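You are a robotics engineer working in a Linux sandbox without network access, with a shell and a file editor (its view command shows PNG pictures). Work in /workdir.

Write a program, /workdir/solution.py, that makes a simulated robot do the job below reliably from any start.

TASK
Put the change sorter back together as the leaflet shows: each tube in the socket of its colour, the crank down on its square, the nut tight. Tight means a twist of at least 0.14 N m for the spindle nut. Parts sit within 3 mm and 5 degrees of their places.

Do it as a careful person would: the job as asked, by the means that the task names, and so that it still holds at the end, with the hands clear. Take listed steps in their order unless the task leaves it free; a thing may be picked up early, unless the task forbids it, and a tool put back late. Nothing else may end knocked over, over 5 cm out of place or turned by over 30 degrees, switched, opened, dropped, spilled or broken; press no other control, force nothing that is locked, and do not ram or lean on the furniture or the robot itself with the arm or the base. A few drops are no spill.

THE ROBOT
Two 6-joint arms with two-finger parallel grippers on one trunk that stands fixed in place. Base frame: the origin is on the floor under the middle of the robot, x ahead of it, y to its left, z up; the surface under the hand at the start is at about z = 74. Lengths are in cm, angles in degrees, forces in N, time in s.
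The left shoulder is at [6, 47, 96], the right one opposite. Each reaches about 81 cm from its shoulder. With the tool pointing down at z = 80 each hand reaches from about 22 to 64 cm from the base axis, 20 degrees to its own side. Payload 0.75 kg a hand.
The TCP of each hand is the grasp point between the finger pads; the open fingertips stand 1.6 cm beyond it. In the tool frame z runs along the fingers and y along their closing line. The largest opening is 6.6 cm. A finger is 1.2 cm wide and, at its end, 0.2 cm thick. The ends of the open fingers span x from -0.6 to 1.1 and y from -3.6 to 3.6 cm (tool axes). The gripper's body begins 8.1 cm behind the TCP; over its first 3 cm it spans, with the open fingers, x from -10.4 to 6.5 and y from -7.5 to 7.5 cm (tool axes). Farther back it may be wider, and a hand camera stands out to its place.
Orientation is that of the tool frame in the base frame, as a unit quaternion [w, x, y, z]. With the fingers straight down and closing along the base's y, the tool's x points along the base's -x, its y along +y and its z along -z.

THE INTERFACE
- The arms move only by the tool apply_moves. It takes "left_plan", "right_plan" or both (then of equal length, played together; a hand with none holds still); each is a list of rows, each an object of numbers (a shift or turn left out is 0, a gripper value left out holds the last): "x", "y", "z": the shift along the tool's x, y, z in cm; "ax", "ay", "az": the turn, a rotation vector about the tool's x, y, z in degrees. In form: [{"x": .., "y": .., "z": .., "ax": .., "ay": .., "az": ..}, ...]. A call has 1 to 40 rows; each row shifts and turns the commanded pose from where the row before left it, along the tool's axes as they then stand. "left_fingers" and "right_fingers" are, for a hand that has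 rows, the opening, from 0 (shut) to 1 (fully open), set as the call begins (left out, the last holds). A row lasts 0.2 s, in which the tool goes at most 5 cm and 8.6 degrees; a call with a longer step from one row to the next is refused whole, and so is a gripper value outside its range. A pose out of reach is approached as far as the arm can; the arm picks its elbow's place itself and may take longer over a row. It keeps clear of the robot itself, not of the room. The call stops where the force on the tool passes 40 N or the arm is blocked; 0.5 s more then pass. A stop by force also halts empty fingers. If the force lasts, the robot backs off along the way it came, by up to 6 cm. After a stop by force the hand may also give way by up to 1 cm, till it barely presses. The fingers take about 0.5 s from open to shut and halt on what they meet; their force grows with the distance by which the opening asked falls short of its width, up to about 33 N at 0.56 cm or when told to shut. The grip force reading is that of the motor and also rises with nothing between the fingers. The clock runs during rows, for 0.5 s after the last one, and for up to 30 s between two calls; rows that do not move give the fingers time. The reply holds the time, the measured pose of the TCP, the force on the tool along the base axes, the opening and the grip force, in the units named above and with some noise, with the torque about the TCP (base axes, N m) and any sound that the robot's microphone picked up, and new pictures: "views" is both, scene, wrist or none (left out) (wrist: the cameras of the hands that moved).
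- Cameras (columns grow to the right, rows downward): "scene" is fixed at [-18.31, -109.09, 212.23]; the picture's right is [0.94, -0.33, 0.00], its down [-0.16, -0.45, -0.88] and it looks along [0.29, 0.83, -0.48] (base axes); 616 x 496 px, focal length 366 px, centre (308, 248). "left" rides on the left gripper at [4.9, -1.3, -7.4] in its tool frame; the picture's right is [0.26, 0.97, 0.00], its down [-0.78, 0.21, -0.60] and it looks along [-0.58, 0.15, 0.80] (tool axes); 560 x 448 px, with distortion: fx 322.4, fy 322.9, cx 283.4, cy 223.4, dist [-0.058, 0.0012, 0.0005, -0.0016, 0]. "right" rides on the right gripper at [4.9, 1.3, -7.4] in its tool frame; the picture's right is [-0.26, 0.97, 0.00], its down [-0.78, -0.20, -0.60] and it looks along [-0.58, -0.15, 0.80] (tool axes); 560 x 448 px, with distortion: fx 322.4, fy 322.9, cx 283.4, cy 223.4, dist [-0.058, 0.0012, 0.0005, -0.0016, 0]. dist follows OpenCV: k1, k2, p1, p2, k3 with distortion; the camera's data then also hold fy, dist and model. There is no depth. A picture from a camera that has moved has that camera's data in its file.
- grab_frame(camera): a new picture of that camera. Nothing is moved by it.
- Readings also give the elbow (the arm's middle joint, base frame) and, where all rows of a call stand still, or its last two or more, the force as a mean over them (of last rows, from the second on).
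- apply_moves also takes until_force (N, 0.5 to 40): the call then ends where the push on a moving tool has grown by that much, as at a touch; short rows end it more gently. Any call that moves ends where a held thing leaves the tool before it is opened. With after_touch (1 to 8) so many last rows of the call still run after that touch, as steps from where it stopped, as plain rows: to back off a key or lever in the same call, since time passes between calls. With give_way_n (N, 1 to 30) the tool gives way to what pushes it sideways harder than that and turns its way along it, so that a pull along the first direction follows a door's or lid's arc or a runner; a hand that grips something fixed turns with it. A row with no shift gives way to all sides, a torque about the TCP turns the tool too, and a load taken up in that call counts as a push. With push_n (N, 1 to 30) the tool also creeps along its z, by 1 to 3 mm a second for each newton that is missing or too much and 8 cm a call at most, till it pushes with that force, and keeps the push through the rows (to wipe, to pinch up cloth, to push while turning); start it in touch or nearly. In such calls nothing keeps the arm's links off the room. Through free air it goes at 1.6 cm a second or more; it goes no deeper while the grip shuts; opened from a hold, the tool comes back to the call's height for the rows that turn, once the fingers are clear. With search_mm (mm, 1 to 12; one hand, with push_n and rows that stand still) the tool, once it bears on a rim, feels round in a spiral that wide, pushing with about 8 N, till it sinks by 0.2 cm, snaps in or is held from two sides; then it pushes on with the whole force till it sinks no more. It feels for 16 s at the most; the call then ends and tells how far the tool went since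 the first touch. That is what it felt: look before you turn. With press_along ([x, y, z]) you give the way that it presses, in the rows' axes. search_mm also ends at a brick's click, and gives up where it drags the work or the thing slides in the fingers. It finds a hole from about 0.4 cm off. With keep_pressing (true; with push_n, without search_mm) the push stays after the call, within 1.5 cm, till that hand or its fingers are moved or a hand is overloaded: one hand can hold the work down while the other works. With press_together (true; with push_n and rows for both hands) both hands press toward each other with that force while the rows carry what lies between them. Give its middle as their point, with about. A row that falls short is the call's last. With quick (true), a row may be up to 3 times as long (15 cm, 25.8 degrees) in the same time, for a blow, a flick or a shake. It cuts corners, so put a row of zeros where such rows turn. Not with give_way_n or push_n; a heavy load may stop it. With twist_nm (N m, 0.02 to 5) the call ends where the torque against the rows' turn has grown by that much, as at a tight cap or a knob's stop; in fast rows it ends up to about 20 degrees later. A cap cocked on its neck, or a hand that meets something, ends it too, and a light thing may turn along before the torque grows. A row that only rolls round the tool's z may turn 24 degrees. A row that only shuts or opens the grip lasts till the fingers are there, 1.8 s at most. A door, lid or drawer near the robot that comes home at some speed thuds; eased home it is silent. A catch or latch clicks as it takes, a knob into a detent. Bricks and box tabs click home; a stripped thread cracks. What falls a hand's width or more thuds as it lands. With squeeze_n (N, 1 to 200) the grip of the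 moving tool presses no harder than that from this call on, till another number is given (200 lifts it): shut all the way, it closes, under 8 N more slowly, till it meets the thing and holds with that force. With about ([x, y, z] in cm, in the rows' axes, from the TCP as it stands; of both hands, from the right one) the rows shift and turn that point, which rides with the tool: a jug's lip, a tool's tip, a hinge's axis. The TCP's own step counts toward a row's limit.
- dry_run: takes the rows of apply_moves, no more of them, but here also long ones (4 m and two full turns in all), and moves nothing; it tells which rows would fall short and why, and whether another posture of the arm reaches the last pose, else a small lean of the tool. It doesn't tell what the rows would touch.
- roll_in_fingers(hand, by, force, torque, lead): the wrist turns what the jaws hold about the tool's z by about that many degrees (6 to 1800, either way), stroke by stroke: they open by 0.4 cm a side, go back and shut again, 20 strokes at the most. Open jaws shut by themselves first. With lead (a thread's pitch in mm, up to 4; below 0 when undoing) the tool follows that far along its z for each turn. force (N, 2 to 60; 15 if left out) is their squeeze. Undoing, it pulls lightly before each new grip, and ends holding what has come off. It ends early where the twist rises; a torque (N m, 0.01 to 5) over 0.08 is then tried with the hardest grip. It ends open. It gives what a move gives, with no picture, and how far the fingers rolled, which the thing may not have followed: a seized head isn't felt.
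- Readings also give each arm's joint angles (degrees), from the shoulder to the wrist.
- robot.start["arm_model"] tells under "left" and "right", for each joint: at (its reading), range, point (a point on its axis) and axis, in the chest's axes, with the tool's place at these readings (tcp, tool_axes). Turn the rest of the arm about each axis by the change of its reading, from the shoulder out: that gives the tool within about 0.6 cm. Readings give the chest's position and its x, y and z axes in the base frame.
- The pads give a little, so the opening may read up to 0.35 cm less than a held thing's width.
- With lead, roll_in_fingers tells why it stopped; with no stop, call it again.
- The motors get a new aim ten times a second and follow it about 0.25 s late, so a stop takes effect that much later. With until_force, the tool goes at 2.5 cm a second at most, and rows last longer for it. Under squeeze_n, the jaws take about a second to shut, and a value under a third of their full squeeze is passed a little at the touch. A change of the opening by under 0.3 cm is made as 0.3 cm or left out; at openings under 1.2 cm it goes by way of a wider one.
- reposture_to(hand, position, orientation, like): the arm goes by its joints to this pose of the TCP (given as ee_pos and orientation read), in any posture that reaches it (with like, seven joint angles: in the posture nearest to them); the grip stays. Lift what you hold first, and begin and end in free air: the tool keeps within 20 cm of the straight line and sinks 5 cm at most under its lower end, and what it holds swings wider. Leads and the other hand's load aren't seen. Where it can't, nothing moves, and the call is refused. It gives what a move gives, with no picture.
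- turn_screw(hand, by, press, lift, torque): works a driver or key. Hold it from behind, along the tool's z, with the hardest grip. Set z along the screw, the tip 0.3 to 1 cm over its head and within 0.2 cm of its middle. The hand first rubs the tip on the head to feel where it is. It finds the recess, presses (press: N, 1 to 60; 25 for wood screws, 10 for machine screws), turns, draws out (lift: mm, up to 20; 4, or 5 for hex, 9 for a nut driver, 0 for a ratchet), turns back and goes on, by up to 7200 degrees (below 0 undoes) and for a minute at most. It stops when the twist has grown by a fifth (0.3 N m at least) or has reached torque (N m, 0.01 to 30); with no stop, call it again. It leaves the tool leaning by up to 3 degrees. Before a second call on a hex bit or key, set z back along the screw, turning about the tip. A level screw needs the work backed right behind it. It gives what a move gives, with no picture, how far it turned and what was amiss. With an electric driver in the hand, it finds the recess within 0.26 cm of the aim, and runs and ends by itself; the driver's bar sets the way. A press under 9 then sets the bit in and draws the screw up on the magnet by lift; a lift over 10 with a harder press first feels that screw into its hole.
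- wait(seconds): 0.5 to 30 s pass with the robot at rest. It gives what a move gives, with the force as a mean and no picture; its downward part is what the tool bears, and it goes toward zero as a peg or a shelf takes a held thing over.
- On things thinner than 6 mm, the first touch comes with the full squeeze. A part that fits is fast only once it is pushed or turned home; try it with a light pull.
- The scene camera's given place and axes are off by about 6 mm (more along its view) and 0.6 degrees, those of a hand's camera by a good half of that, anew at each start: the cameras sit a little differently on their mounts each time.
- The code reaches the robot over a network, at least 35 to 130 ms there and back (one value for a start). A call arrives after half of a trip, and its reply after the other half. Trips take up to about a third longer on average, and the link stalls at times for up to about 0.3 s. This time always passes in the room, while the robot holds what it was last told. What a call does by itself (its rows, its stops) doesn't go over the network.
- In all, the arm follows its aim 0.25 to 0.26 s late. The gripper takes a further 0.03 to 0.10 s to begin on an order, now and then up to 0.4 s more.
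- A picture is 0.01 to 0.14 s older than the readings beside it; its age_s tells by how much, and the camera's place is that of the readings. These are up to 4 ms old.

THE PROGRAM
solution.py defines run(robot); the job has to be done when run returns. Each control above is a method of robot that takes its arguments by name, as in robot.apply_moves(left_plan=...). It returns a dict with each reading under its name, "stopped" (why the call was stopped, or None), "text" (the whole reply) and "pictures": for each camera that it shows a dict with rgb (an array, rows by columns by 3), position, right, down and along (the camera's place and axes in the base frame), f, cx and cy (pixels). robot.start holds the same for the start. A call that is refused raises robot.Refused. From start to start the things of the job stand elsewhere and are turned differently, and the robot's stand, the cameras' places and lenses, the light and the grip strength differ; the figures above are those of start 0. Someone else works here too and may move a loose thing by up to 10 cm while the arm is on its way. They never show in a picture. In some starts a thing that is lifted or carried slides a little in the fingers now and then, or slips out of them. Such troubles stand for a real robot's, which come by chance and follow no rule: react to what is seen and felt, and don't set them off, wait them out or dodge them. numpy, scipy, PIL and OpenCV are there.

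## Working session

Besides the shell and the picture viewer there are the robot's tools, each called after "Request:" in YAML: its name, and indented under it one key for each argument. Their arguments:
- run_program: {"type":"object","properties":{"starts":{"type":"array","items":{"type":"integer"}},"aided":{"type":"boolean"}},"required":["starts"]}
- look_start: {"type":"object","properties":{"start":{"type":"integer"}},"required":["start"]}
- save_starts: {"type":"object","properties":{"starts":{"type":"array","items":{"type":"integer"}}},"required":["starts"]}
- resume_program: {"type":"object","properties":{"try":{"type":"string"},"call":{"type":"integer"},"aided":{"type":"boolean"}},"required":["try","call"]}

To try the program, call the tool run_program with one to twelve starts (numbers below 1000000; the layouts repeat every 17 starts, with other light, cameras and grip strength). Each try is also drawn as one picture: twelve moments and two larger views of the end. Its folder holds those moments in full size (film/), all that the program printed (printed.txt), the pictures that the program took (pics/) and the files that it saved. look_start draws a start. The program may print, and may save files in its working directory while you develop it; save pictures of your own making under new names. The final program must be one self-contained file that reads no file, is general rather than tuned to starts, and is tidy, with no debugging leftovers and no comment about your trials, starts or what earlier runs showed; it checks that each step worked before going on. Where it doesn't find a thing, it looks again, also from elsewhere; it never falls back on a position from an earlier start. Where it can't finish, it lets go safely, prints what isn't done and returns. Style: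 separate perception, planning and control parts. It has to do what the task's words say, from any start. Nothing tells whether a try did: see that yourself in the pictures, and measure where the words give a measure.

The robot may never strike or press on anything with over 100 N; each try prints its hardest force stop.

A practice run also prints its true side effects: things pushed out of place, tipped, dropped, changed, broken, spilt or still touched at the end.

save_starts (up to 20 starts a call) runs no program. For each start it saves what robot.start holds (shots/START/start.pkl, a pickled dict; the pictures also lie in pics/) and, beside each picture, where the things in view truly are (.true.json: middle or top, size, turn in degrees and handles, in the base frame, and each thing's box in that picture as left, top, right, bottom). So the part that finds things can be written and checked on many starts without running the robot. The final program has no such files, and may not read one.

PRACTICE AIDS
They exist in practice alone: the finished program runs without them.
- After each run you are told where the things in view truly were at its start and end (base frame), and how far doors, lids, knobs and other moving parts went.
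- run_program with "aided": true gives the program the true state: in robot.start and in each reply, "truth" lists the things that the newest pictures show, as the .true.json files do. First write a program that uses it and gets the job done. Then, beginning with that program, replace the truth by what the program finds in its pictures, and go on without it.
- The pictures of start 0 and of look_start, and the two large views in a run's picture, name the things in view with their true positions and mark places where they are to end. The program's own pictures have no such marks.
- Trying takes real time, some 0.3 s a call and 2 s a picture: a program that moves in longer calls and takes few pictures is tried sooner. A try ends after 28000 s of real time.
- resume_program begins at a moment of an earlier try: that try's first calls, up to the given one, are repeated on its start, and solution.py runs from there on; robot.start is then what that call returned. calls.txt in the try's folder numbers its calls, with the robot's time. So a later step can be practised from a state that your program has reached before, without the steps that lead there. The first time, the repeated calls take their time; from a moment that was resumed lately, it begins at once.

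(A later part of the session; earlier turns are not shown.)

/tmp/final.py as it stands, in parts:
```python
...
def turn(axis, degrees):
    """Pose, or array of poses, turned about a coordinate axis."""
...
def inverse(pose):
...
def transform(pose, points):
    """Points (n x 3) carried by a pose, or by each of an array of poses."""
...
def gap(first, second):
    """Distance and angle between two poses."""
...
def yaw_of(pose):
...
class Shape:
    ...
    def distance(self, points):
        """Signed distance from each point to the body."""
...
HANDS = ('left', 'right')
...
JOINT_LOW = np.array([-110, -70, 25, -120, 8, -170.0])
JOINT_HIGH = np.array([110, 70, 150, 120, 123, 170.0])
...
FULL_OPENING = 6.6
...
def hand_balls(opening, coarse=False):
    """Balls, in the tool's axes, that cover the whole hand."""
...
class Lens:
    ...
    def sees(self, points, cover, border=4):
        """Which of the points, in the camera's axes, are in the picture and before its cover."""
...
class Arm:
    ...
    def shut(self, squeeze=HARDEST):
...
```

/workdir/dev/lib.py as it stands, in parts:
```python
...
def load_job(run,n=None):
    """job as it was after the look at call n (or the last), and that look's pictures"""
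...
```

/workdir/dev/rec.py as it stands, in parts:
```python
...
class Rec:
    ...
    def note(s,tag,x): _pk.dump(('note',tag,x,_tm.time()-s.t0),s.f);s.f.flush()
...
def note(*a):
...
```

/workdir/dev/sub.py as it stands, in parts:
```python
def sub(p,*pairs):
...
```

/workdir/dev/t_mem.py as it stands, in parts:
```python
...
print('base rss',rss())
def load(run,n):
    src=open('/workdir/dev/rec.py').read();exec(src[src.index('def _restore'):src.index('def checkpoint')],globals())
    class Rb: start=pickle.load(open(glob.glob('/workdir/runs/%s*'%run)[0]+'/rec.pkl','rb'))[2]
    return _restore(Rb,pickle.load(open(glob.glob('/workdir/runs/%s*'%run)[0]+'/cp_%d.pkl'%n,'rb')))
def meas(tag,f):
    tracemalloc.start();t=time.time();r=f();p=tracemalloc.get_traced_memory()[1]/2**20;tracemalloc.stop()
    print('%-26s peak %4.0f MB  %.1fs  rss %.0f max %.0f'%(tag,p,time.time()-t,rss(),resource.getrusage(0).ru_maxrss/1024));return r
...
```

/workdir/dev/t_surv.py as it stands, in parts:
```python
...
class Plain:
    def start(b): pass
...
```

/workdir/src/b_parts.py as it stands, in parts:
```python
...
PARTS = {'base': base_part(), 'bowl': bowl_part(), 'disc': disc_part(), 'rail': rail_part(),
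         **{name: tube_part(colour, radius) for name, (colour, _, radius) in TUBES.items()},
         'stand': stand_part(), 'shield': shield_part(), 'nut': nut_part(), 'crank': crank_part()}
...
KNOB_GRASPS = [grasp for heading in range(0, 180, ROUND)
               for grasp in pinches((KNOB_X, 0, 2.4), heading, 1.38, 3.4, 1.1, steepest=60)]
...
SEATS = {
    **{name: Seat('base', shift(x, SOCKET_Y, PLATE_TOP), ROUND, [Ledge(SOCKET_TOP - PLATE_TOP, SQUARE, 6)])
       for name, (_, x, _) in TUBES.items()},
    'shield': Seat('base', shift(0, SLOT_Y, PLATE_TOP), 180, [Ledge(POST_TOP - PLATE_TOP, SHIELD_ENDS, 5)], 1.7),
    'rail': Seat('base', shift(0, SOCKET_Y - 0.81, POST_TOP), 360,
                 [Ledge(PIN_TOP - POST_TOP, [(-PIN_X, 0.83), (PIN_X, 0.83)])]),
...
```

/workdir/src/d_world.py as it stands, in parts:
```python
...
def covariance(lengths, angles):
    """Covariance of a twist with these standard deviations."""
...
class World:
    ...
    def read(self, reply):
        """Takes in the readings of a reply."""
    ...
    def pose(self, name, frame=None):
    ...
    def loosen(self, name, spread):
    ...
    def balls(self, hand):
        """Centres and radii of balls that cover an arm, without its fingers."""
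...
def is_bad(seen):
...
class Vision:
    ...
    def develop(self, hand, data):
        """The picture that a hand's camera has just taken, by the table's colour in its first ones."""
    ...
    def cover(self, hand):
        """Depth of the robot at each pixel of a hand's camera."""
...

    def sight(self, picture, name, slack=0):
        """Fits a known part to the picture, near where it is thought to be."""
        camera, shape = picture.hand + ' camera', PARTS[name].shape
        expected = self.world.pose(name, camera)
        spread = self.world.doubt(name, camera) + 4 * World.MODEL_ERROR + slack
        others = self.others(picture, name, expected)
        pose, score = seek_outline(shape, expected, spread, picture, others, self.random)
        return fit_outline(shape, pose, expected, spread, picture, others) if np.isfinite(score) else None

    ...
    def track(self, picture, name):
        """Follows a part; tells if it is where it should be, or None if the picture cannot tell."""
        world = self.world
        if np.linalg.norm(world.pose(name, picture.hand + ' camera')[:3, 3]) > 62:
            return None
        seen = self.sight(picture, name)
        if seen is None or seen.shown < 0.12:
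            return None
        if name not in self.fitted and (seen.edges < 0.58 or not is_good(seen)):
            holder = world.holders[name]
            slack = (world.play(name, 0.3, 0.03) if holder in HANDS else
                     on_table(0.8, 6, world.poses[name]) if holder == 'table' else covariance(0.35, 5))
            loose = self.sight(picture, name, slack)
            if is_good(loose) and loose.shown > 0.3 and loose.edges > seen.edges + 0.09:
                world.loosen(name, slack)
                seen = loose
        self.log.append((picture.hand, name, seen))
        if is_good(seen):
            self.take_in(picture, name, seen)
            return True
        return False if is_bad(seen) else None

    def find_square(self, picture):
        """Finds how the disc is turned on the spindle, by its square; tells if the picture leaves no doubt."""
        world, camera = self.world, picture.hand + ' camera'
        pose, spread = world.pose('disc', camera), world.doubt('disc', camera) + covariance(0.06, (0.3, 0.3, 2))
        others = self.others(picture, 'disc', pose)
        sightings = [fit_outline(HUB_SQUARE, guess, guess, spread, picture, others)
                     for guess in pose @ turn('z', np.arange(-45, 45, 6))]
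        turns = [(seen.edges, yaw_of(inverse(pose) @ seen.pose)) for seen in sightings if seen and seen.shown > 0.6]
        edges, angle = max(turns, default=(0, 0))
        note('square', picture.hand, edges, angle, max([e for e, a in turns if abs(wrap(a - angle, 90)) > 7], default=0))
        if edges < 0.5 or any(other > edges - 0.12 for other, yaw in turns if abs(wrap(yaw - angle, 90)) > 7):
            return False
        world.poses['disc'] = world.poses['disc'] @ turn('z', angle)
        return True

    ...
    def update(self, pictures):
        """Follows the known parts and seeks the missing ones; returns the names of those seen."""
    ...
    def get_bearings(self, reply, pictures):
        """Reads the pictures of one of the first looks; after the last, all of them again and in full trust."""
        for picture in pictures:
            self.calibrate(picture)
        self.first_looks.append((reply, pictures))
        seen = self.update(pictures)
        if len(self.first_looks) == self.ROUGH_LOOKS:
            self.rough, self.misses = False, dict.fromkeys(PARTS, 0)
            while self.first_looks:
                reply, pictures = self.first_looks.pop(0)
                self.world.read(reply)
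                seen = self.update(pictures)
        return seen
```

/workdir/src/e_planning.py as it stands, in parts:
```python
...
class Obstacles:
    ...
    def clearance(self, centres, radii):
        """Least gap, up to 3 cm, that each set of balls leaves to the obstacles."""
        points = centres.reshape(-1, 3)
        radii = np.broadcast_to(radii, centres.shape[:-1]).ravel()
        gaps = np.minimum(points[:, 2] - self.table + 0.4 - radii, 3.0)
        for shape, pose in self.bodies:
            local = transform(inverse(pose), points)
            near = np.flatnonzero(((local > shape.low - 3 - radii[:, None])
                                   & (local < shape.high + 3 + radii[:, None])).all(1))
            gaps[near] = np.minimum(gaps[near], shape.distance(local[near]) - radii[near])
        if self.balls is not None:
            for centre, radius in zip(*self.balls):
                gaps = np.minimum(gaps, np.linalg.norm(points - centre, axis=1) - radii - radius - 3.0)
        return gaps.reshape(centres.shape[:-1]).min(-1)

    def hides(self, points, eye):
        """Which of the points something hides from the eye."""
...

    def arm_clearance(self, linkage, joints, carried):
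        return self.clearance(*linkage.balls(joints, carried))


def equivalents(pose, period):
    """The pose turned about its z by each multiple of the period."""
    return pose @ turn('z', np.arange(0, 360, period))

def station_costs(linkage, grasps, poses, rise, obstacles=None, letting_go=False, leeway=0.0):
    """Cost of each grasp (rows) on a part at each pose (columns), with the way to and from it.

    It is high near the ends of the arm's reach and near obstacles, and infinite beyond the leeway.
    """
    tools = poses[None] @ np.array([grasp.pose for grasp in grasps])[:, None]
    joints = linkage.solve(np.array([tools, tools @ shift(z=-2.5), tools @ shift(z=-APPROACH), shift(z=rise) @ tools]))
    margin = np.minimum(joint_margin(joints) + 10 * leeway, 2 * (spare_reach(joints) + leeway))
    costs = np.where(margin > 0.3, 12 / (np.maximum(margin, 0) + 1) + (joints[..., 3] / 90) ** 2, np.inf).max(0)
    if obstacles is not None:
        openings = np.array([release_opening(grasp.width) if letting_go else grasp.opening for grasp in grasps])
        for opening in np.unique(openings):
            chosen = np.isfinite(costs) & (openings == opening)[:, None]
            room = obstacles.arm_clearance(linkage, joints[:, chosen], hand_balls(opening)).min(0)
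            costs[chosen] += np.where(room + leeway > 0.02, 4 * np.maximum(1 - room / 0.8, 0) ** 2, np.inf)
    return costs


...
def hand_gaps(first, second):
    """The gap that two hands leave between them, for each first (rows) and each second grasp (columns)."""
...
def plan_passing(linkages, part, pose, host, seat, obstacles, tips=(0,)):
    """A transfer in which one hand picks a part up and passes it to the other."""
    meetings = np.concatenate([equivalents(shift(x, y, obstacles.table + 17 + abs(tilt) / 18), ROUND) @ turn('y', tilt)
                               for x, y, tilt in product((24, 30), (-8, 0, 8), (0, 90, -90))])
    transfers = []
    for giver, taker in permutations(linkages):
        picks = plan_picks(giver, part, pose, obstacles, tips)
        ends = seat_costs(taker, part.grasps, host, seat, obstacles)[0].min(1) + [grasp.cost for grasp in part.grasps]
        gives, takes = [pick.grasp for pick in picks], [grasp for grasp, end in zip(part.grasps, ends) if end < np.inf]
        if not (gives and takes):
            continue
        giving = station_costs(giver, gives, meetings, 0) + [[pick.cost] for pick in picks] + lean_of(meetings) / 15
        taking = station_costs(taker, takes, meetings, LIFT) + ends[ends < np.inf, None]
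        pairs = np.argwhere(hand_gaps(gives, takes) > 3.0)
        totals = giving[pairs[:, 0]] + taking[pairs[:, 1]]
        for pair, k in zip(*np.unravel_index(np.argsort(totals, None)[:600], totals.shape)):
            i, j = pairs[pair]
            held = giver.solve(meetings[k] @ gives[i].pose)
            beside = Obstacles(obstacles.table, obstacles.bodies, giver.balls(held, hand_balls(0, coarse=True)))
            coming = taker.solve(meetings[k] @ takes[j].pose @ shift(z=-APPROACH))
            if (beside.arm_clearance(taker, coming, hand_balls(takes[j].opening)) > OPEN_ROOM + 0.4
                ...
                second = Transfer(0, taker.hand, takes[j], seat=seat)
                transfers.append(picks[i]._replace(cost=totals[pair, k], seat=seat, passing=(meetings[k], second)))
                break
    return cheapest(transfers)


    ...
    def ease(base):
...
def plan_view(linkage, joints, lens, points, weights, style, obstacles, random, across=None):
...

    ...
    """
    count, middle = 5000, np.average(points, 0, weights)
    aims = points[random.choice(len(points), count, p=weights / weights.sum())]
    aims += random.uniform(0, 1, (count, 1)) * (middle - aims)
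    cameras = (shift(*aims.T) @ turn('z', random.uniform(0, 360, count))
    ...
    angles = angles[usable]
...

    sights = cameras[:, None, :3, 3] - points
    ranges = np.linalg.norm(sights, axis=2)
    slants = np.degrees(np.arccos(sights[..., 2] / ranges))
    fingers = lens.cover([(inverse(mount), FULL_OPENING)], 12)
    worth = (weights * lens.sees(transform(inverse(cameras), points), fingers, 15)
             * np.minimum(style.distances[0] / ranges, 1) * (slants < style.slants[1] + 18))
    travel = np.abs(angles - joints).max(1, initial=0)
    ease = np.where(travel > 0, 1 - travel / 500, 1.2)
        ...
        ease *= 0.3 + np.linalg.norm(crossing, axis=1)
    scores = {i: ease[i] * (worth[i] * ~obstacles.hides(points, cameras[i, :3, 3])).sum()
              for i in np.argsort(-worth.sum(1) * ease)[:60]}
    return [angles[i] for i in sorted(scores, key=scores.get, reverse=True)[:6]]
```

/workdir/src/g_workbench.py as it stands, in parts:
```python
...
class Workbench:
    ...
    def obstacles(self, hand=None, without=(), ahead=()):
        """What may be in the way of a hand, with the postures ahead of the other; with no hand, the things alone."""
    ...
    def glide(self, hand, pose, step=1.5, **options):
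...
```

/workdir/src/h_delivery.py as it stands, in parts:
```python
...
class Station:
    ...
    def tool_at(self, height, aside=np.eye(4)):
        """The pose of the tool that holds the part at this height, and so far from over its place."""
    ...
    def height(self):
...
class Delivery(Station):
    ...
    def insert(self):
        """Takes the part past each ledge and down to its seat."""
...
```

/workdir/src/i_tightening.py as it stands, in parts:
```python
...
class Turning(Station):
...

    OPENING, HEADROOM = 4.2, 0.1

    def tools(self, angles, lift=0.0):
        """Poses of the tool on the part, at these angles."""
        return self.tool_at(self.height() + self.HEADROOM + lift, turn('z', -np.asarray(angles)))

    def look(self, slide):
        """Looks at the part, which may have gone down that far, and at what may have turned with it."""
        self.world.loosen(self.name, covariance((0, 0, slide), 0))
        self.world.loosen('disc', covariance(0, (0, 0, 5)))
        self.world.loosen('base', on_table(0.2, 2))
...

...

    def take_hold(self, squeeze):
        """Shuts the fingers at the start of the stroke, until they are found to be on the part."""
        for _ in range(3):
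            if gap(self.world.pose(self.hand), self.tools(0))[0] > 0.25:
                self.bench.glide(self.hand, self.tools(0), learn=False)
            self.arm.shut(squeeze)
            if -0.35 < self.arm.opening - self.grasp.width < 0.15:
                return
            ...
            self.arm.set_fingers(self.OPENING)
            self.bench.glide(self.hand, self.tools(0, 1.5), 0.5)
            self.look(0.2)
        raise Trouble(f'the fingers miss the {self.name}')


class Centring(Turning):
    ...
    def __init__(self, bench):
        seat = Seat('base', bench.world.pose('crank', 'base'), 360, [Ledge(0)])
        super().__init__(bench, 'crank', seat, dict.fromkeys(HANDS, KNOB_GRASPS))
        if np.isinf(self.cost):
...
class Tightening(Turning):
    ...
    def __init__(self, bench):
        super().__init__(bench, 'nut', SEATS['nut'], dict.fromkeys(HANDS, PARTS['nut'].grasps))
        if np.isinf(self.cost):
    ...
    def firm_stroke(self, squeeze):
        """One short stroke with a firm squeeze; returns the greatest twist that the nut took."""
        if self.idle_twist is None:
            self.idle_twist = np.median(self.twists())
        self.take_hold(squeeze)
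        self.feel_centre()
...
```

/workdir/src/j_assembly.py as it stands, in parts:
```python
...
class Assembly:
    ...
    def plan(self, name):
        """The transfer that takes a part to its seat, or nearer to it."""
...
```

```bash
cd /workdir; python3 dev/t_nut.py 056_start367 405 440; tail -22 runs/041_start350/log.txt | head -14;  python3 dev/t_nut.py 041_start350 440 470
```

```text
405 1304 rows 3 open 4.17 low [0.78 0.76] mid [ 0.3  -0.02] lean 40 nut 0.52 F [-5.9, 4.3, 0.3] {'left_fingers': 0.6363636363636365}
406 1309 rows 18 open 4.17 low [0.94 0.93] mid [-0.1   0.31] lean 40 nut 0.52 F [-1.4, 2.1, -0.9] {}
407 1310 rows 1 open 4.17 low [0.95 0.94] mid [-0.1   0.31] lean 40 nut 0.52 F [-1.3, 1.7, -0.8] {'views': 'wrist'}
408 1313 rows 3 open 2.69 low [1.02 1.03] mid [0.11 0.26] lean 40 nut 0.46 F [-0.9, 3.1, 0.1] {'left_fingers': 0.0, 'squeeze_n': 3}
409 1317 rows 17 open 2.69 low [0.97 0.94] mid [ 0.33 -0.06] lean 40 nut 0.46 F [-7.8, 4.7, 0.3] {}
410 1318 rows 3 open 4.20 low [0.55 0.55] mid [ 0.18 -0.01] lean 40 nut 0.46 F [-7.4, 5.4, -1.0] {'left_fingers': 0.6363636363636365}
411 1323 rows 18 open 4.20 low [0.77 0.77] mid [0.04 0.23] lean 40 nut 0.46 F [0.3, -0.8, -0.5] {}
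412 1325 rows 3 open 2.76 low [0.79 0.79] mid [0.05 0.18] lean 40 nut 0.46 F [-1.3, 1.2, -1.2] {'left_fingers': 0.0, 'squeeze_n': 3}
413 1330 rows 17 open 2.78 low [0.75 0.75] mid [ 0.33 -0.06] lean 40 nut 0.46 F [-7.5, 5.1, 0.8] {}
414 1331 rows 3 open 4.18 low [0.47 0.47] mid [ 0.24 -0.08] lean 40 nut 0.46 F [-7.8, 5.5, 0.1] {'left_fingers': 0.6363636363636365}
415 1336 rows 18 open 4.18 low [0.64 0.64] mid [-0.04  0.13] lean 40 nut 0.46 F [-4.6, 4.6, -1.4] {}
416 1341 rows 1 open 4.18 low [0.75 0.75] mid [0.02 0.17] lean 40 nut 0.46 F [-2.5, 2.1, -1.3] {'views': 'wrist'}
417 1344 rows 3 open 2.72 low [0.81 0.81] mid [0.09 0.14] lean 40 nut 0.40 F [-1.6, 2.6, 0.7] {'left_fingers': 0.0, 'squeeze_n': 3}
418 1348 rows 15 open 2.69 low [0.72 0.7 ] mid [0.33 0.01] lean 40 nut 0.40 F [-7.9, 5.9, 1.5] {}
419 1349 rows 3 open 4.20 low [0.39 0.37] mid [0.2  0.13] lean 40 nut 0.40 F [-6.6, 4.9, 0.0] {'left_fingers': 0.6363636363636365}
420 1353 rows 16 open 4.20 low [0.74 0.71] mid [-0.28  0.35] lean 40 nut 0.40 F [-2.9, 5.7, -1.3] {}
421 1354 rows 1 open 4.20 low [0.76 0.73] mid [-0.29  0.34] lean 40 nut 0.40 F [-4.7, 5.9, 0.0] {'views': 'wrist'}
422 1356 rows 3 open 4.20 low [0.2  0.17] mid [0.06 0.25] lean 40 nut 0.37 F [4.2, -5.5, 1.3] {}
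423 1358 rows 3 open 3.26 low [-0.07 -0.09] mid [0.15 0.  ] lean 40 nut 0.37 F [2.1, -2.2, 0.5] {'left_fingers': 0.0, 'squeeze_n': 3}
424 1360 rows 3 open 4.15 low [-0.03 -0.07] mid [0.13 0.09] lean 40 nut 0.37 F [5.1, -7.6, 0.3] {'left_fingers': 0.6363636363636365}
425 1362 rows 7 open 4.15 low [1.86 1.85] mid [0.06 0.07] lean 40 nut 0.37 F [4.4, -6.5, 0.8] {}
426 1363 rows 1 open 4.15 low [1.82 1.81] mid [0.05 0.07] lean 40 nut 0.37 F [4.5, -6.8, 0.5] {'views': 'wrist'}
427 1365 rows 3 open 4.15 low [0.06 0.03] mid [-0.16  0.29] lean 40 nut 0.38 F [2.8, -2.3, 0.0] {}
428 1368 rows 3 open 3.17 low [0.08 0.05] mid [-0.12  0.03] lean 39 nut 0.38 F [-2.9, 2.4, -0.4] {'left_fingers': 0.0, 'squeeze_n': 3}
429 1369 rows 3 open 4.17 low [0.16 0.13] mid [-0.02  0.16] lean 40 nut 0.38 F [3.5, -4.7, 1.2] {'left_fingers': 0.6363636363636365}
430 1372 rows 7 open 4.17 low [2.   1.98] mid [-0.06  0.15] lean 40 nut 0.38 F [-4.8, 5.9, -1.5] {}
431 1373 rows 1 open 4.17 low [2.02 2.01] mid [-0.05  0.16] lean 40 nut 0.38 F [-3.0, 5.1, -1.5] {'views': 'wrist'}
432 1375 rows 3 open 4.17 low [-0.21 -0.25] mid [-0.09  0.18] lean 39 nut 0.39 F [-0.3, -0.2, -0.5] {}
433 1377 rows 3 open 3.19 low [-0.15 -0.19] mid [-0.05  0.12] lean 39 nut 0.39 F [-0.5, 1.5, -0.4] {'left_fingers': 0.0, 'squeeze_n': 3}
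434 1378 rows 3 open 4.19 low [-0.03 -0.08] mid [-0.07  0.25] lean 40 nut 0.39 F [1.6, -2.8, 0.0] {'left_fingers': 0.6363636363636365}
435 1381 rows 7 open 4.19 low [1.46 1.43] mid [-0.03  0.16] lean 40 nut 0.39 F [3.4, -4.8, 0.3] {}
436 1382 rows 1 open 4.19 low [1.47 1.44] mid [-0.09  0.13] lean 40 nut 0.39 F [1.1, -1.5, -1.1] {'views': 'wrist'}
437 1383 rows 1 open 4.19 low [1.52 1.48] mid [-0.07  0.12] lean 40 nut 0.41 F [0.3, -1.2, -1.2] {}
438 1385 rows 3 open 5.19 low [1.5  1.44] mid [-0.19  0.09] lean 40 nut 0.41 F [-1.6, 2.6, -2.4] {'left_fingers': 0.7863636363636365}
439 1387 rows 9 open 5.19 low [6.63 6.53] mid [-0.91 -4.45] lean 39 nut 0.41 F [3.8, -5.5, 1.3] {}
440 1388 rows 0 open 5.19 low [6.62 6.52] mid [-0.92 -4.45] lean 39 nut 0.41 F [2.8, -4.4, 1.3] {}
437 1071 stroke True
441 1082 stroke True
442 1083 strokes True 0.12 []
447 1096 stroke True
453 1110 stroke True
457 1121 stroke True
462 1133 stroke True
467 1144 stroke False
468 1145 strokes False 0.02 []
475 1154 twists [ 0.08  0.07  0.09  0.05  0.04 -0.01 -0.01] 0.00
478 1160 centre -0.03
485 1168 twists [0.22 0.2  0.1  0.12 0.2  0.12 0.13] 0.05
488 1174 strokes False 0.01 [0.22]
489 1176 centre -0.00
440 1078 rows 3 open 4.22 low [0.66 0.65] mid [0.37 0.18] lean 40 nut 0.44 F [-1.3, 0.7, 0.0] {'left_fingers': 0.6363636363636365}
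441 1082 rows 18 open 4.22 low [0.99 1.  ] mid [-0.11  0.33] lean 40 nut 0.44 F [-1.4, 3.1, -0.9] {}
442 1083 rows 1 open 4.22 low [1.   1.01] mid [-0.1   0.33] lean 40 nut 0.44 F [-1.5, 2.7, -1.2] {'views': 'wrist'}
443 1085 rows 3 open 4.22 low [0.35 0.33] mid [-0.04  0.31] lean 40 nut 0.40 F [4.9, -7.0, 0.7] {}
444 1087 rows 3 open 2.77 low [0.23 0.22] mid [0.1  0.08] lean 40 nut 0.40 F [4.2, -6.1, -0.4] {'left_fingers': 0.0, 'squeeze_n': 3}
445 1091 rows 15 open 2.74 low [0.33 0.33] mid [0.28 0.01] lean 40 nut 0.40 F [-5.8, 4.4, 0.6] {}
446 1092 rows 3 open 4.25 low [0.34 0.35] mid [0.29 0.03] lean 40 nut 0.40 F [-5.7, 4.1, 0.0] {'left_fingers': 0.6363636363636365}
447 1096 rows 16 open 4.25 low [0.38 0.35] mid [-0.14  0.14] lean 40 nut 0.40 F [-2.4, 2.8, -1.8] {}
448 1097 rows 1 open 4.25 low [0.39 0.36] mid [-0.14  0.14] lean 40 nut 0.40 F [-0.8, 1.8, -1.6] {'views': 'wrist'}
449 1098 rows 3 open 4.25 low [0.56 0.57] mid [0.13 0.13] lean 40 nut 0.37 F [-3.3, 3.9, -1.3] {}
450 1101 rows 3 open 2.77 low [0.68 0.69] mid [0.08 0.18] lean 40 nut 0.37 F [-3.8, 5.5, -0.3] {'left_fingers': 0.0, 'squeeze_n': 3}
451 1105 rows 15 open 2.74 low [0.71 0.7 ] mid [0.55 0.08] lean 40 nut 0.37 F [-5.5, 3.6, 0.3] {}
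452 1106 rows 3 open 4.22 low [0.7  0.67] mid [0.47 0.14] lean 40 nut 0.37 F [-4.4, 3.5, -0.7] {'left_fingers': 0.6363636363636365}
453 1110 rows 16 open 4.22 low [0.81 0.81] mid [0.08 0.21] lean 40 nut 0.37 F [-0.8, 0.2, -1.5] {}
454 1112 rows 3 open 2.77 low [0.93 0.94] mid [0.1  0.31] lean 40 nut 0.37 F [2.7, -5.3, 1.2] {'left_fingers': 0.0, 'squeeze_n': 3}
455 1116 rows 15 open 2.74 low [0.76 0.75] mid [0.4  0.07] lean 40 nut 0.37 F [-6.4, 3.7, 0.6] {}
456 1117 rows 3 open 4.22 low [0.6 0.6] mid [0.38 0.02] lean 40 nut 0.37 F [-5.1, 4.3, 0.0] {'left_fingers': 0.6363636363636365}
457 1121 rows 16 open 4.22 low [0.52 0.51] mid [0.06 0.34] lean 40 nut 0.37 F [-0.1, -0.2, 0.0] {}
458 1122 rows 1 open 4.22 low [0.53 0.52] mid [0.06 0.34] lean 40 nut 0.37 F [0.5, -0.8, -0.2] {'views': 'wrist'}
459 1124 rows 3 open 2.74 low [0.51 0.51] mid [0.11 0.26] lean 40 nut 0.33 F [-0.8, 2.6, 0.0] {'left_fingers': 0.0, 'squeeze_n': 3}
460 1128 rows 15 open 2.77 low [0.59 0.58] mid [0.41 0.05] lean 40 nut 0.33 F [-6.2, 4.8, 0.1] {}
461 1129 rows 3 open 4.14 low [0.63 0.64] mid [0.48 0.01] lean 40 nut 0.33 F [-6.6, 4.4, 0.3] {'left_fingers': 0.6363636363636365}
462 1133 rows 16 open 4.14 low [0.64 0.64] mid [-0.02  0.29] lean 40 nut 0.33 F [-1.7, 2.9, -0.9] {}
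463 1135 rows 3 open 2.74 low [0.69 0.69] mid [0.05 0.08] lean 40 nut 0.33 F [-3.0, 3.2, 0.1] {'left_fingers': 0.0, 'squeeze_n': 3}
464 1139 rows 15 open 2.77 low [0.58 0.59] mid [0.43 0.11] lean 40 nut 0.33 F [-2.1, 0.8, -1.2] {}
465 1140 rows 0 open 2.77 low [0.62 0.63] mid [0.38 0.09] lean 40 nut 0.33 F [-5.9, 4.8, -2.0] {'hand': 'left', 'position': [52.8488415730489, 0.6320412154003314, 96.34296410634406], 'orientation': [0.31766845466464366, 0.5174295706500411, 0.7696450076157182, -0.19748406158496082]}
466 1141 rows 3 open 4.18 low [0.82 0.85] mid [0.43 0.09] lean 40 nut 0.33 F [-5.4, 4.0, -1.0] {'left_fingers': 0.6363636363636365}
467 1144 rows 14 open 4.18 low [0.49 0.47] mid [-0.28  0.69] lean 39 nut 0.33 F [-1.9, 3.1, -1.4] {}
468 1145 rows 1 open 4.18 low [0.51 0.49] mid [-0.28  0.69] lean 39 nut 0.33 F [-0.9, 1.6, -1.4] {'views': 'wrist'}
469 1147 rows 3 open 4.18 low [0.76 0.78] mid [0.17 0.36] lean 40 nut 0.30 F [7.1, -7.0, -0.4] {}
470 1148 rows 3 open 4.18 low [0.7  0.72] mid [0.26 0.32] lean 40 nut 0.30 F [6.0, -8.4, -1.1] {}
```

```bash
cd /workdir; cp -r src src_old11; cat > /tmp/ed.py <<'E'
import sys;sys.path.insert(0,'/workdir/dev')
from sub import sub
sub('e_planning.py',
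("""    def arm_clearance(self, linkage, joints, carried):
        return self.clearance(*linkage.balls(joints, carried))
""","""    def arm_clearance(self, linkage, joints, carried):
        \"\"\"Least gap that an arm leaves in each of the postures, with the balls that its tool carries.\"\"\"
        postures = joints.reshape(-1, 6)
        batches = np.array_split(postures, len(postures) * len(carried) // 40000 + 1)
        gaps = [self.clearance(*linkage.balls(batch, carried)) for batch in batches]
        return np.concatenate(gaps).reshape(joints.shape[:-1])
"""),
("""    \"\"\"
    tools = poses[None] @ np.array([grasp.pose for grasp in grasps])[:, None]
""","""    \"\"\"
    if len(grasps) > 1 and len(grasps) * len(poses) > 3000:
        halves = grasps[:len(grasps) // 2], grasps[len(grasps) // 2:]
        return np.vstack([station_costs(linkage, half, poses, rise, obstacles, letting_go, leeway) for half in halves])
    tools = poses[None] @ np.array([grasp.pose for grasp in grasps])[:, None]
"""),
("""        pairs = np.argwhere(hand_gaps(gives, takes) > 3.0)
        totals = giving[pairs[:, 0]] + taking[pairs[:, 1]]
        for pair, k in zip(*np.unravel_index(np.argsort(totals, None)[:600], totals.shape)):
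            i, j = pairs[pair]
""","""        pairs, choices = np.argwhere(hand_gaps(gives, takes) > 3.0), []
        for k in range(len(meetings)):
            totals = giving[pairs[:, 0], k] + taking[pairs[:, 1], k]
            usable = np.flatnonzero(totals < np.inf)
            choices += [(totals[pair], *pairs[pair], k) for pair in usable[np.argsort(totals[usable])[:60]]]
        for cost, i, j, k in sorted(choices)[:600]:
"""),
("cost=totals[pair, k], seat","cost=cost, seat"))
sub('d_world.py',
("""        self.first_looks.append((reply, pictures))
""","""        self.first_looks.append((reply, [picture.hand for picture in pictures]))
"""),
("""            while self.first_looks:
                reply, pictures = self.first_looks.pop(0)
                self.world.read(reply)
                seen = self.update(pictures)
""","""            for reply, hands in self.first_looks:
                self.world.read(reply)
                seen = self.update([self.develop(hand, reply['pictures'][hand]) for hand in hands])
"""),
("""    def sight(self, picture, name, slack=0):
        \"\"\"Fits a known part to the picture, near where it is thought to be.\"\"\"
        camera, shape = picture.hand + ' camera', PARTS[name].shape
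        expected = self.world.pose(name, camera)
""","""    def sight(self, picture, name, slack=0, turned=0):
        \"\"\"Fits a known part to the picture, near where it is thought to be or turned so far from there.\"\"\"
        camera, shape = picture.hand + ' camera', PARTS[name].shape
        expected = self.world.pose(name, camera) @ turn('z', turned)
"""),
("""                seen = loose
""","""                seen = loose
        if name == 'crank' and name in self.fitted and is_bad(seen):
            seen = self.find_turned_crank(picture) or seen
"""),
("""    def find_square(self, picture):
""","""    def find_turned_crank(self, picture):
        \"\"\"Seeks the crank all round the spindle, and turns the disc to suit; returns its sighting, if it is sure.\"\"\"
        world, slack = self.world, covariance(0, (0, 0, 6))
        sightings = [self.sight(picture, 'crank', slack, angle) for angle in range(0, 360, 12)]
        seen = max(filter(is_good, sightings), key=worth_of, default=None)
        if seen is None or seen.shown < 0.3 or seen.edges < 0.52 or seen.colours < 0.7:
            return None
        angle = yaw_of(world.pose(picture.hand + ' camera', 'crank') @ seen.pose)
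        note('crank found', angle, seen.shown, seen.edges, seen.colours)
        world.poses['disc'] = world.poses['disc'] @ turn('z', angle)
        world.loosen('disc', slack)
        return seen

    def find_square(self, picture):
"""))
sub('i_tightening.py',
("""    OPENING, HEADROOM = 4.2, 0.1

    def tools(self, angles, lift=0.0):
        \"\"\"Poses of the tool on the part, at these angles.\"\"\"
        return self.tool_at(self.height() + self.HEADROOM + lift, turn('z', -np.asarray(angles)))
""","""    OPENING, HEADROOM = 4.2, 0.1

    def __init__(self, bench, name, seat, grasps):
        super().__init__(bench, name, seat, dict.fromkeys(HANDS, grasps))
        self.sag = 0.0      # how far under its aim the hand comes to rest here

    def tools(self, angles, lift=0.0):
        \"\"\"Poses to aim at, to have the tool on the part at these angles.\"\"\"
        return self.tool_at(self.height() + self.HEADROOM + self.sag + lift, turn('z', -np.asarray(angles)))
"""),
("""    def take_hold(self, squeeze):
        \"\"\"Shuts the fingers at the start of the stroke, until they are found to be on the part.\"\"\"
        for _ in range(3):
            if gap(self.world.pose(self.hand), self.tools(0))[0] > 0.25:
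                self.bench.glide(self.hand, self.tools(0), learn=False)
            self.arm.shut(squeeze)
""","""    def line_up(self):
        \"\"\"Corrects the place of the open fingers at the start of the stroke, most of all their height.\"\"\"
        for aside in (0.25, 0.5, 0.5):
            miss = (self.world.pose(self.hand) - self.tools(0, -self.sag))[:3, 3]
            self.sag = np.clip(self.sag - 0.5 * miss[2], -0.2, 0.6)
            note('line up', miss, self.sag)
            if abs(miss[2]) < 0.25 and np.linalg.norm(miss) < aside:
                return
            self.bench.glide(self.hand, self.tools(0), learn=False)

    def take_hold(self, squeeze):
        \"\"\"Shuts the fingers at the start of the stroke, until they are found to be on the part.\"\"\"
        for _ in range(3):
            self.line_up()
            self.arm.shut(squeeze)
"""),
("""            self.bench.glide(self.hand, self.tools(0, 1.5), 0.5)
            self.look(0.2)
""","""            self.bench.glide(self.hand, self.tools(0, 1.5), 0.5)
            self.look(0.2)
            self.bench.glide(self.hand, self.tools(0), 0.8, learn=False)
"""),
("super().__init__(bench, 'crank', seat, dict.fromkeys(HANDS, KNOB_GRASPS))","super().__init__(bench, 'crank', seat, KNOB_GRASPS)"),
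("super().__init__(bench, 'nut', SEATS['nut'], dict.fromkeys(HANDS, PARTS['nut'].grasps))","super().__init__(bench, 'nut', SEATS['nut'], PARTS['nut'].grasps)"),
("""        if self.idle_twist is None:
""","""        if self.idle_twist is None:
            self.line_up()
"""))
E
python3 /tmp/ed.py; python3 dev/t_mem.py 056_start373; cat dev/sub.py
```

```text
base rss 85.53125
view                       peak   96 MB  1.1s  rss 117 max 192
order                      peak    9 MB  11.0s  rss 117 max 192
quarter tube               peak    9 MB  3.4s  rss 117 max 192
dime tube                  peak    8 MB  1.5s  rss 117 max 192
nickel tube                peak    9 MB  2.8s  rss 117 max 192
penny tube                 peak    8 MB  1.9s  rss 117 max 192
shield                     peak    9 MB  6.3s  rss 118 max 192
rail                       peak    5 MB  0.3s  rss 118 max 192
bowl                       peak    5 MB  0.6s  rss 118 max 192
disc                       peak    8 MB  1.0s  rss 118 max 192
crank                      peak    3 MB  0.1s  rss 118 max 192
nut                        peak    7 MB  30.0s  rss 118 max 192
relay                      peak    9 MB  47.7s  rss 118 max 192
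righting                   peak    6 MB  1.6s  rss 118 max 192
passing                    peak   11 MB  13.0s  rss 120 max 192
def sub(p,*pairs):
    p='/workdir/src/'+p if '/' not in p else p
    s=open(p).read()
    for a,b in pairs:
        assert s.count(a)==1,(p,a,s.count(a))
        s=s.replace(a,b)
    open(p,'w').write(s)
```

```bash
cd /workdir; cat > /tmp/ed.py <<'E'
import sys;sys.path.insert(0,'/workdir/dev')
from sub import sub
sub('e_planning.py',
("""    \"\"\"
    count, middle = 5000, np.average(points, 0, weights)
""","""    \"\"\"
    def worth(cameras):
        \"\"\"What each point (columns) is worth in the picture of each camera (rows), if nothing hides it.\"\"\"
        sights = cameras[:, None, :3, 3] - points
        ranges = np.linalg.norm(sights, axis=2)
        slants = np.degrees(np.arccos(sights[..., 2] / ranges))
        return (weights * lens.sees(transform(inverse(cameras), points), fingers, 15)
                * np.minimum(style.distances[0] / ranges, 1) * (slants < style.slants[1] + 18))

    count, middle = 5000, np.average(points, 0, weights)
"""),
("""    sights = cameras[:, None, :3, 3] - points
    ranges = np.linalg.norm(sights, axis=2)
    slants = np.degrees(np.arccos(sights[..., 2] / ranges))
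    fingers = lens.cover([(inverse(mount), FULL_OPENING)], 12)
    worth = (weights * lens.sees(transform(inverse(cameras), points), fingers, 15)
             * np.minimum(style.distances[0] / ranges, 1) * (slants < style.slants[1] + 18))
""","""    fingers = lens.cover([(inverse(mount), FULL_OPENING)], 12)
    totals = np.concatenate([worth(batch).sum(1) for batch in np.array_split(cameras, 10)])
"""),
("""    scores = {i: ease[i] * (worth[i] * ~obstacles.hides(points, cameras[i, :3, 3])).sum()
              for i in np.argsort(-worth.sum(1) * ease)[:60]}
""","""    scores = {i: ease[i] * (worth(cameras[i, None]) * ~obstacles.hides(points, cameras[i, :3, 3])).sum()
              for i in np.argsort(-totals * ease)[:60]}
"""))
E
python3 /tmp/ed.py; cat > dev/t_crank.py <<'E'
from lib import *
for run,ns in (('056_start364',(426,437,458,463,473,480,499,522,525,537,539)),('056_start367',(416,436,498,537)),('056_start368',(600,640))):
    for n in ns:
        j,pics=load_job(run,n);v=j.bench.vision;t=time.time()
        print(run,n,end=' ')
        for p in pics:
            r=v.track(p,'crank');print(p.hand,r,'%.1f'%yaw_of(j.world.pose('crank','base')),end=' | ')
        print('%.1fs'%(time.time()-t))
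E
python3 dev/t_crank.py & python3 - <<'E'
import sys;sys.path.insert(0,'/workdir/dev')
s=open('/workdir/dev/t_mem.py').read().replace("tracemalloc.start();","").replace("tracemalloc.get_traced_memory()[1]/2**20;tracemalloc.stop()","0")
sys.argv=['x','056_start373'];exec(s)
E
wait
```

```text
056_start364 426 left True 139.9 | right True 139.9 | 0.1s
056_start364 437 crank found -37.85103027801952 0.5901162790697675 0.6384242787166766 0.9732701
left True 102.0 | right True 102.0 | 0.7s
056_start364 458 crank found -59.38213486261667 0.5929919137466307 0.6356703499946016 0.9915269
left True 80.5 | right True 80.4 | 0.8s
056_start364 463 crank found -52.95518157384342 0.5664739884393064 0.7365147748183798 0.9854307
left True 86.9 | right True 86.9 | 0.8s
056_start364 473 crank found -50.450329229447775 0.5225988700564972 0.6762078077794758 0.9959882
left True 89.8 | right True 89.8 | 0.8s
056_start364 480 crank found -50.604223752092466 0.6781002638522428 0.6863289666312989 1.0
left True 89.7 | right True 89.7 | 0.8s
056_start364 499 crank found -51.53810856949868 0.6403269754768393 0.6383752371774396 0.96875
left True 88.7 | right True 88.6 | 0.8s
056_start364 522 crank found -52.803425972312965 0.6368563685636857 0.6161210548751671 0.9697581
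left True 87.4 | right True 87.3 | 1.0s
056_start364 525 crank found -51.50098592733471 0.5989847715736041 0.6739885979084344 1.0
left True 87.1 | right True 87.1 | 0.9s
056_start364 537 crank found -44.4866650015981 0.4934725848563969 0.5913368957474506 1.0
left True 86.9 | 0.7s
056_start364 539 right False 131.4 | 0.7s
056_start367 416 left True -81.1 | right None -81.1 | 0.1s
056_start367 436 left True -100.2 | right True -100.2 | 0.1s
056_start367 498 left True -99.6 | right True -99.5 | 0.1s
056_start367 537 left True -99.9 | right True -99.9 | 0.1s
056_start368 600 left True 178.4 | right True 178.3 | 0.1s
056_start368 640 left True 177.2 | right True 177.2 | 0.1s
base rss 85.546875
view                       peak    0 MB  0.8s  rss 91 max 101
order                      peak    0 MB  10.6s  rss 95 max 101
quarter tube               peak    0 MB  2.9s  rss 94 max 101
dime tube                  peak    0 MB  1.4s  rss 94 max 101
nickel tube                peak    0 MB  2.6s  rss 97 max 101
penny tube                 peak    0 MB  1.9s  rss 94 max 101
shield                     peak    0 MB  6.0s  rss 96 max 101
rail                       peak    0 MB  0.2s  rss 97 max 101
bowl                       peak    0 MB  0.3s  rss 97 max 101
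disc                       peak    0 MB  1.0s  rss 95 max 101
crank                      peak    0 MB  0.0s  rss 96 max 101
nut                        peak    0 MB  28.4s  rss 96 max 101
relay                      peak    0 MB  44.1s  rss 96 max 102
righting                   peak    0 MB  1.4s  rss 96 max 102
passing                    peak    0 MB  10.5s  rss 97 max 103
```

```bash
cd /workdir; cat > /tmp/prof.py <<'E'
import sys;sys.path.insert(0,'/workdir/dev')
from lib import *
import cProfile,pstats
j,pics=load_job('056_start364',248)
p=cProfile.Profile();p.enable();j.plan('nut');p.disable();pstats.Stats(p).sort_stats('tottime').print_stats(8)
j,pics=load_job('056_start364',416)
p=cProfile.Profile();p.enable();j.bench.vision.update(pics);p.disable();pstats.Stats(p).sort_stats('tottime').print_stats(8)
import re
src=open('/workdir/dev/t_mem.py').read();exec(src[src.index('def load'):src.index('def meas')])
j=load('056_start373',min(int(f.split('cp_')[1][:-4]) for f in glob.glob('/workdir/runs/056_start373/cp_*')))
p=cProfile.Profile();p.enable();j.plan('nut');p.disable();pstats.Stats(p).sort_stats('tottime').print_stats(8)
E
python3 /tmp/prof.py | grep -v "^$" | cut -c1-150
```

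```text
         2501989 function calls (2501616 primitive calls) in 39.092 seconds
   Ordered by: internal time
   List reduced from 200 to 8 due to restriction <8>
   ncalls  tottime  percall  cumtime  percall filename:lineno(function)
   116285   15.839    0.000   15.839    0.000 {method 'reduce' of 'numpy.ufunc' objects}
     1012   10.123    0.010   36.314    0.036 /workdir/src/e_planning.py:38(clearance)
    14167    5.158    0.000    5.208    0.000 /workdir/src/a_geometry.py:44(transform)
    13156    2.455    0.000   12.506    0.001 /workdir/src/a_geometry.py:209(distance)
    50600    0.703    0.000    9.385    0.000 /workdir/src/a_geometry.py:211(outside)
         434661 function calls (432278 primitive calls) in 0.643 seconds
   Ordered by: internal time
   List reduced from 222 to 8 due to restriction <8>
   ncalls  tottime  percall  cumtime  percall filename:lineno(function)
      423    0.060    0.000    0.101    0.000 /workdir/src/a_geometry.py:181(hides)
     5588    0.049    0.000    0.049    0.000 {method 'reduce' of 'numpy.ufunc' objects}
       24    0.036    0.002    0.205    0.009 /workdir/src/d_perception.py:159(seek_outline)
      195    0.026    0.000    0.026    0.000 {remap}
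         2113056 function calls (2112780 primitive calls) in 29.402 seconds
   Ordered by: internal time
   List reduced from 200 to 8 due to restriction <8>
   ncalls  tottime  percall  cumtime  percall filename:lineno(function)
    94456    9.796    0.000    9.796    0.000 {method 'reduce' of 'numpy.ufunc' objects}
      822    8.660    0.011   26.739    0.033 /workdir/src/e_planning.py:38(clearance)
    11507    4.791    0.000    4.837    0.000 /workdir/src/a_geometry.py:44(transform)
    10686    1.309    0.000    6.032    0.001 /workdir/src/a_geometry.py:209(distance)
    41100    0.412    0.000    4.122    0.000 /workdir/src/a_geometry.py:211(outside)
```

```bash
cd /workdir; cat > /tmp/ed.py <<'E'
import sys;sys.path.insert(0,'/workdir/dev')
from sub import sub
sub('e_planning.py',
("""        for shape, pose in self.bodies:
            local = transform(inverse(pose), points)
            near = np.flatnonzero(((local > shape.low - 3 - radii[:, None])
                                   & (local < shape.high + 3 + radii[:, None])).all(1))
            gaps[near] = np.minimum(gaps[near], shape.distance(local[near]) - radii[near])
        if self.balls is not None:
            for centre, radius in zip(*self.balls):
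                gaps = np.minimum(gaps, np.linalg.norm(points - centre, axis=1) - radii - radius - 3.0)
""","""        for shape, pose in self.bodies:
            near = np.flatnonzero(gaps_to(transform(pose, shape.centre[None])[0], shape.radius) < 3)
            local = transform(inverse(pose), points[near])
            inside = (np.maximum(shape.low - local, local - shape.high) < 3 + radii[near, None]).all(1)
            near, local = near[inside], local[inside]
            if len(near):
                gaps[near] = np.minimum(gaps[near], shape.distance(local) - radii[near])
        if self.balls is not None:
            for centre, radius in zip(*self.balls):
                gaps = np.minimum(gaps, gaps_to(centre, radius) - 3.0)
"""),
("""        points = centres.reshape(-1, 3)
        radii = np.broadcast_to(radii, centres.shape[:-1]).ravel()
""","""        def gaps_to(centre, radius):
            return np.sqrt(np.abs(squares - points @ (2 * centre) + centre @ centre)) - radii - radius

        points = centres.reshape(-1, 3)
        radii, squares = np.broadcast_to(radii, centres.shape[:-1]).ravel(), np.einsum('ni,ni->n', points, points)
"""))
E
cat > /tmp/cmp.py <<'E'
import sys;sys.path.insert(0,'/workdir/dev')
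from lib import *
j,pics=load_job('056_start364',248);b=j.bench;w=j.world
J=np.random.default_rng(0).uniform(JOINT_LOW,JOINT_HIGH,(20000,6))*[.5,1,1,1,1,1]
t=time.time();g=b.obstacles('left').arm_clearance(w.linkages['left'],J,hand_balls(4));print(time.time()-t,g.sum(),(g<3).mean())
t=time.time();r=j.plan('nut');print(time.time()-t,r.cost,r.hand)
E
python3 /tmp/cmp.py; python3 /tmp/ed.py; python3 /tmp/cmp.py
```

```text
6.78056263923645 27267.207892751667 0.19875
39.96409749984741 15.301698054793997 left
1.4546167850494385 27267.207892751685 0.19875
25.033240795135498 15.301698054793997 left
```

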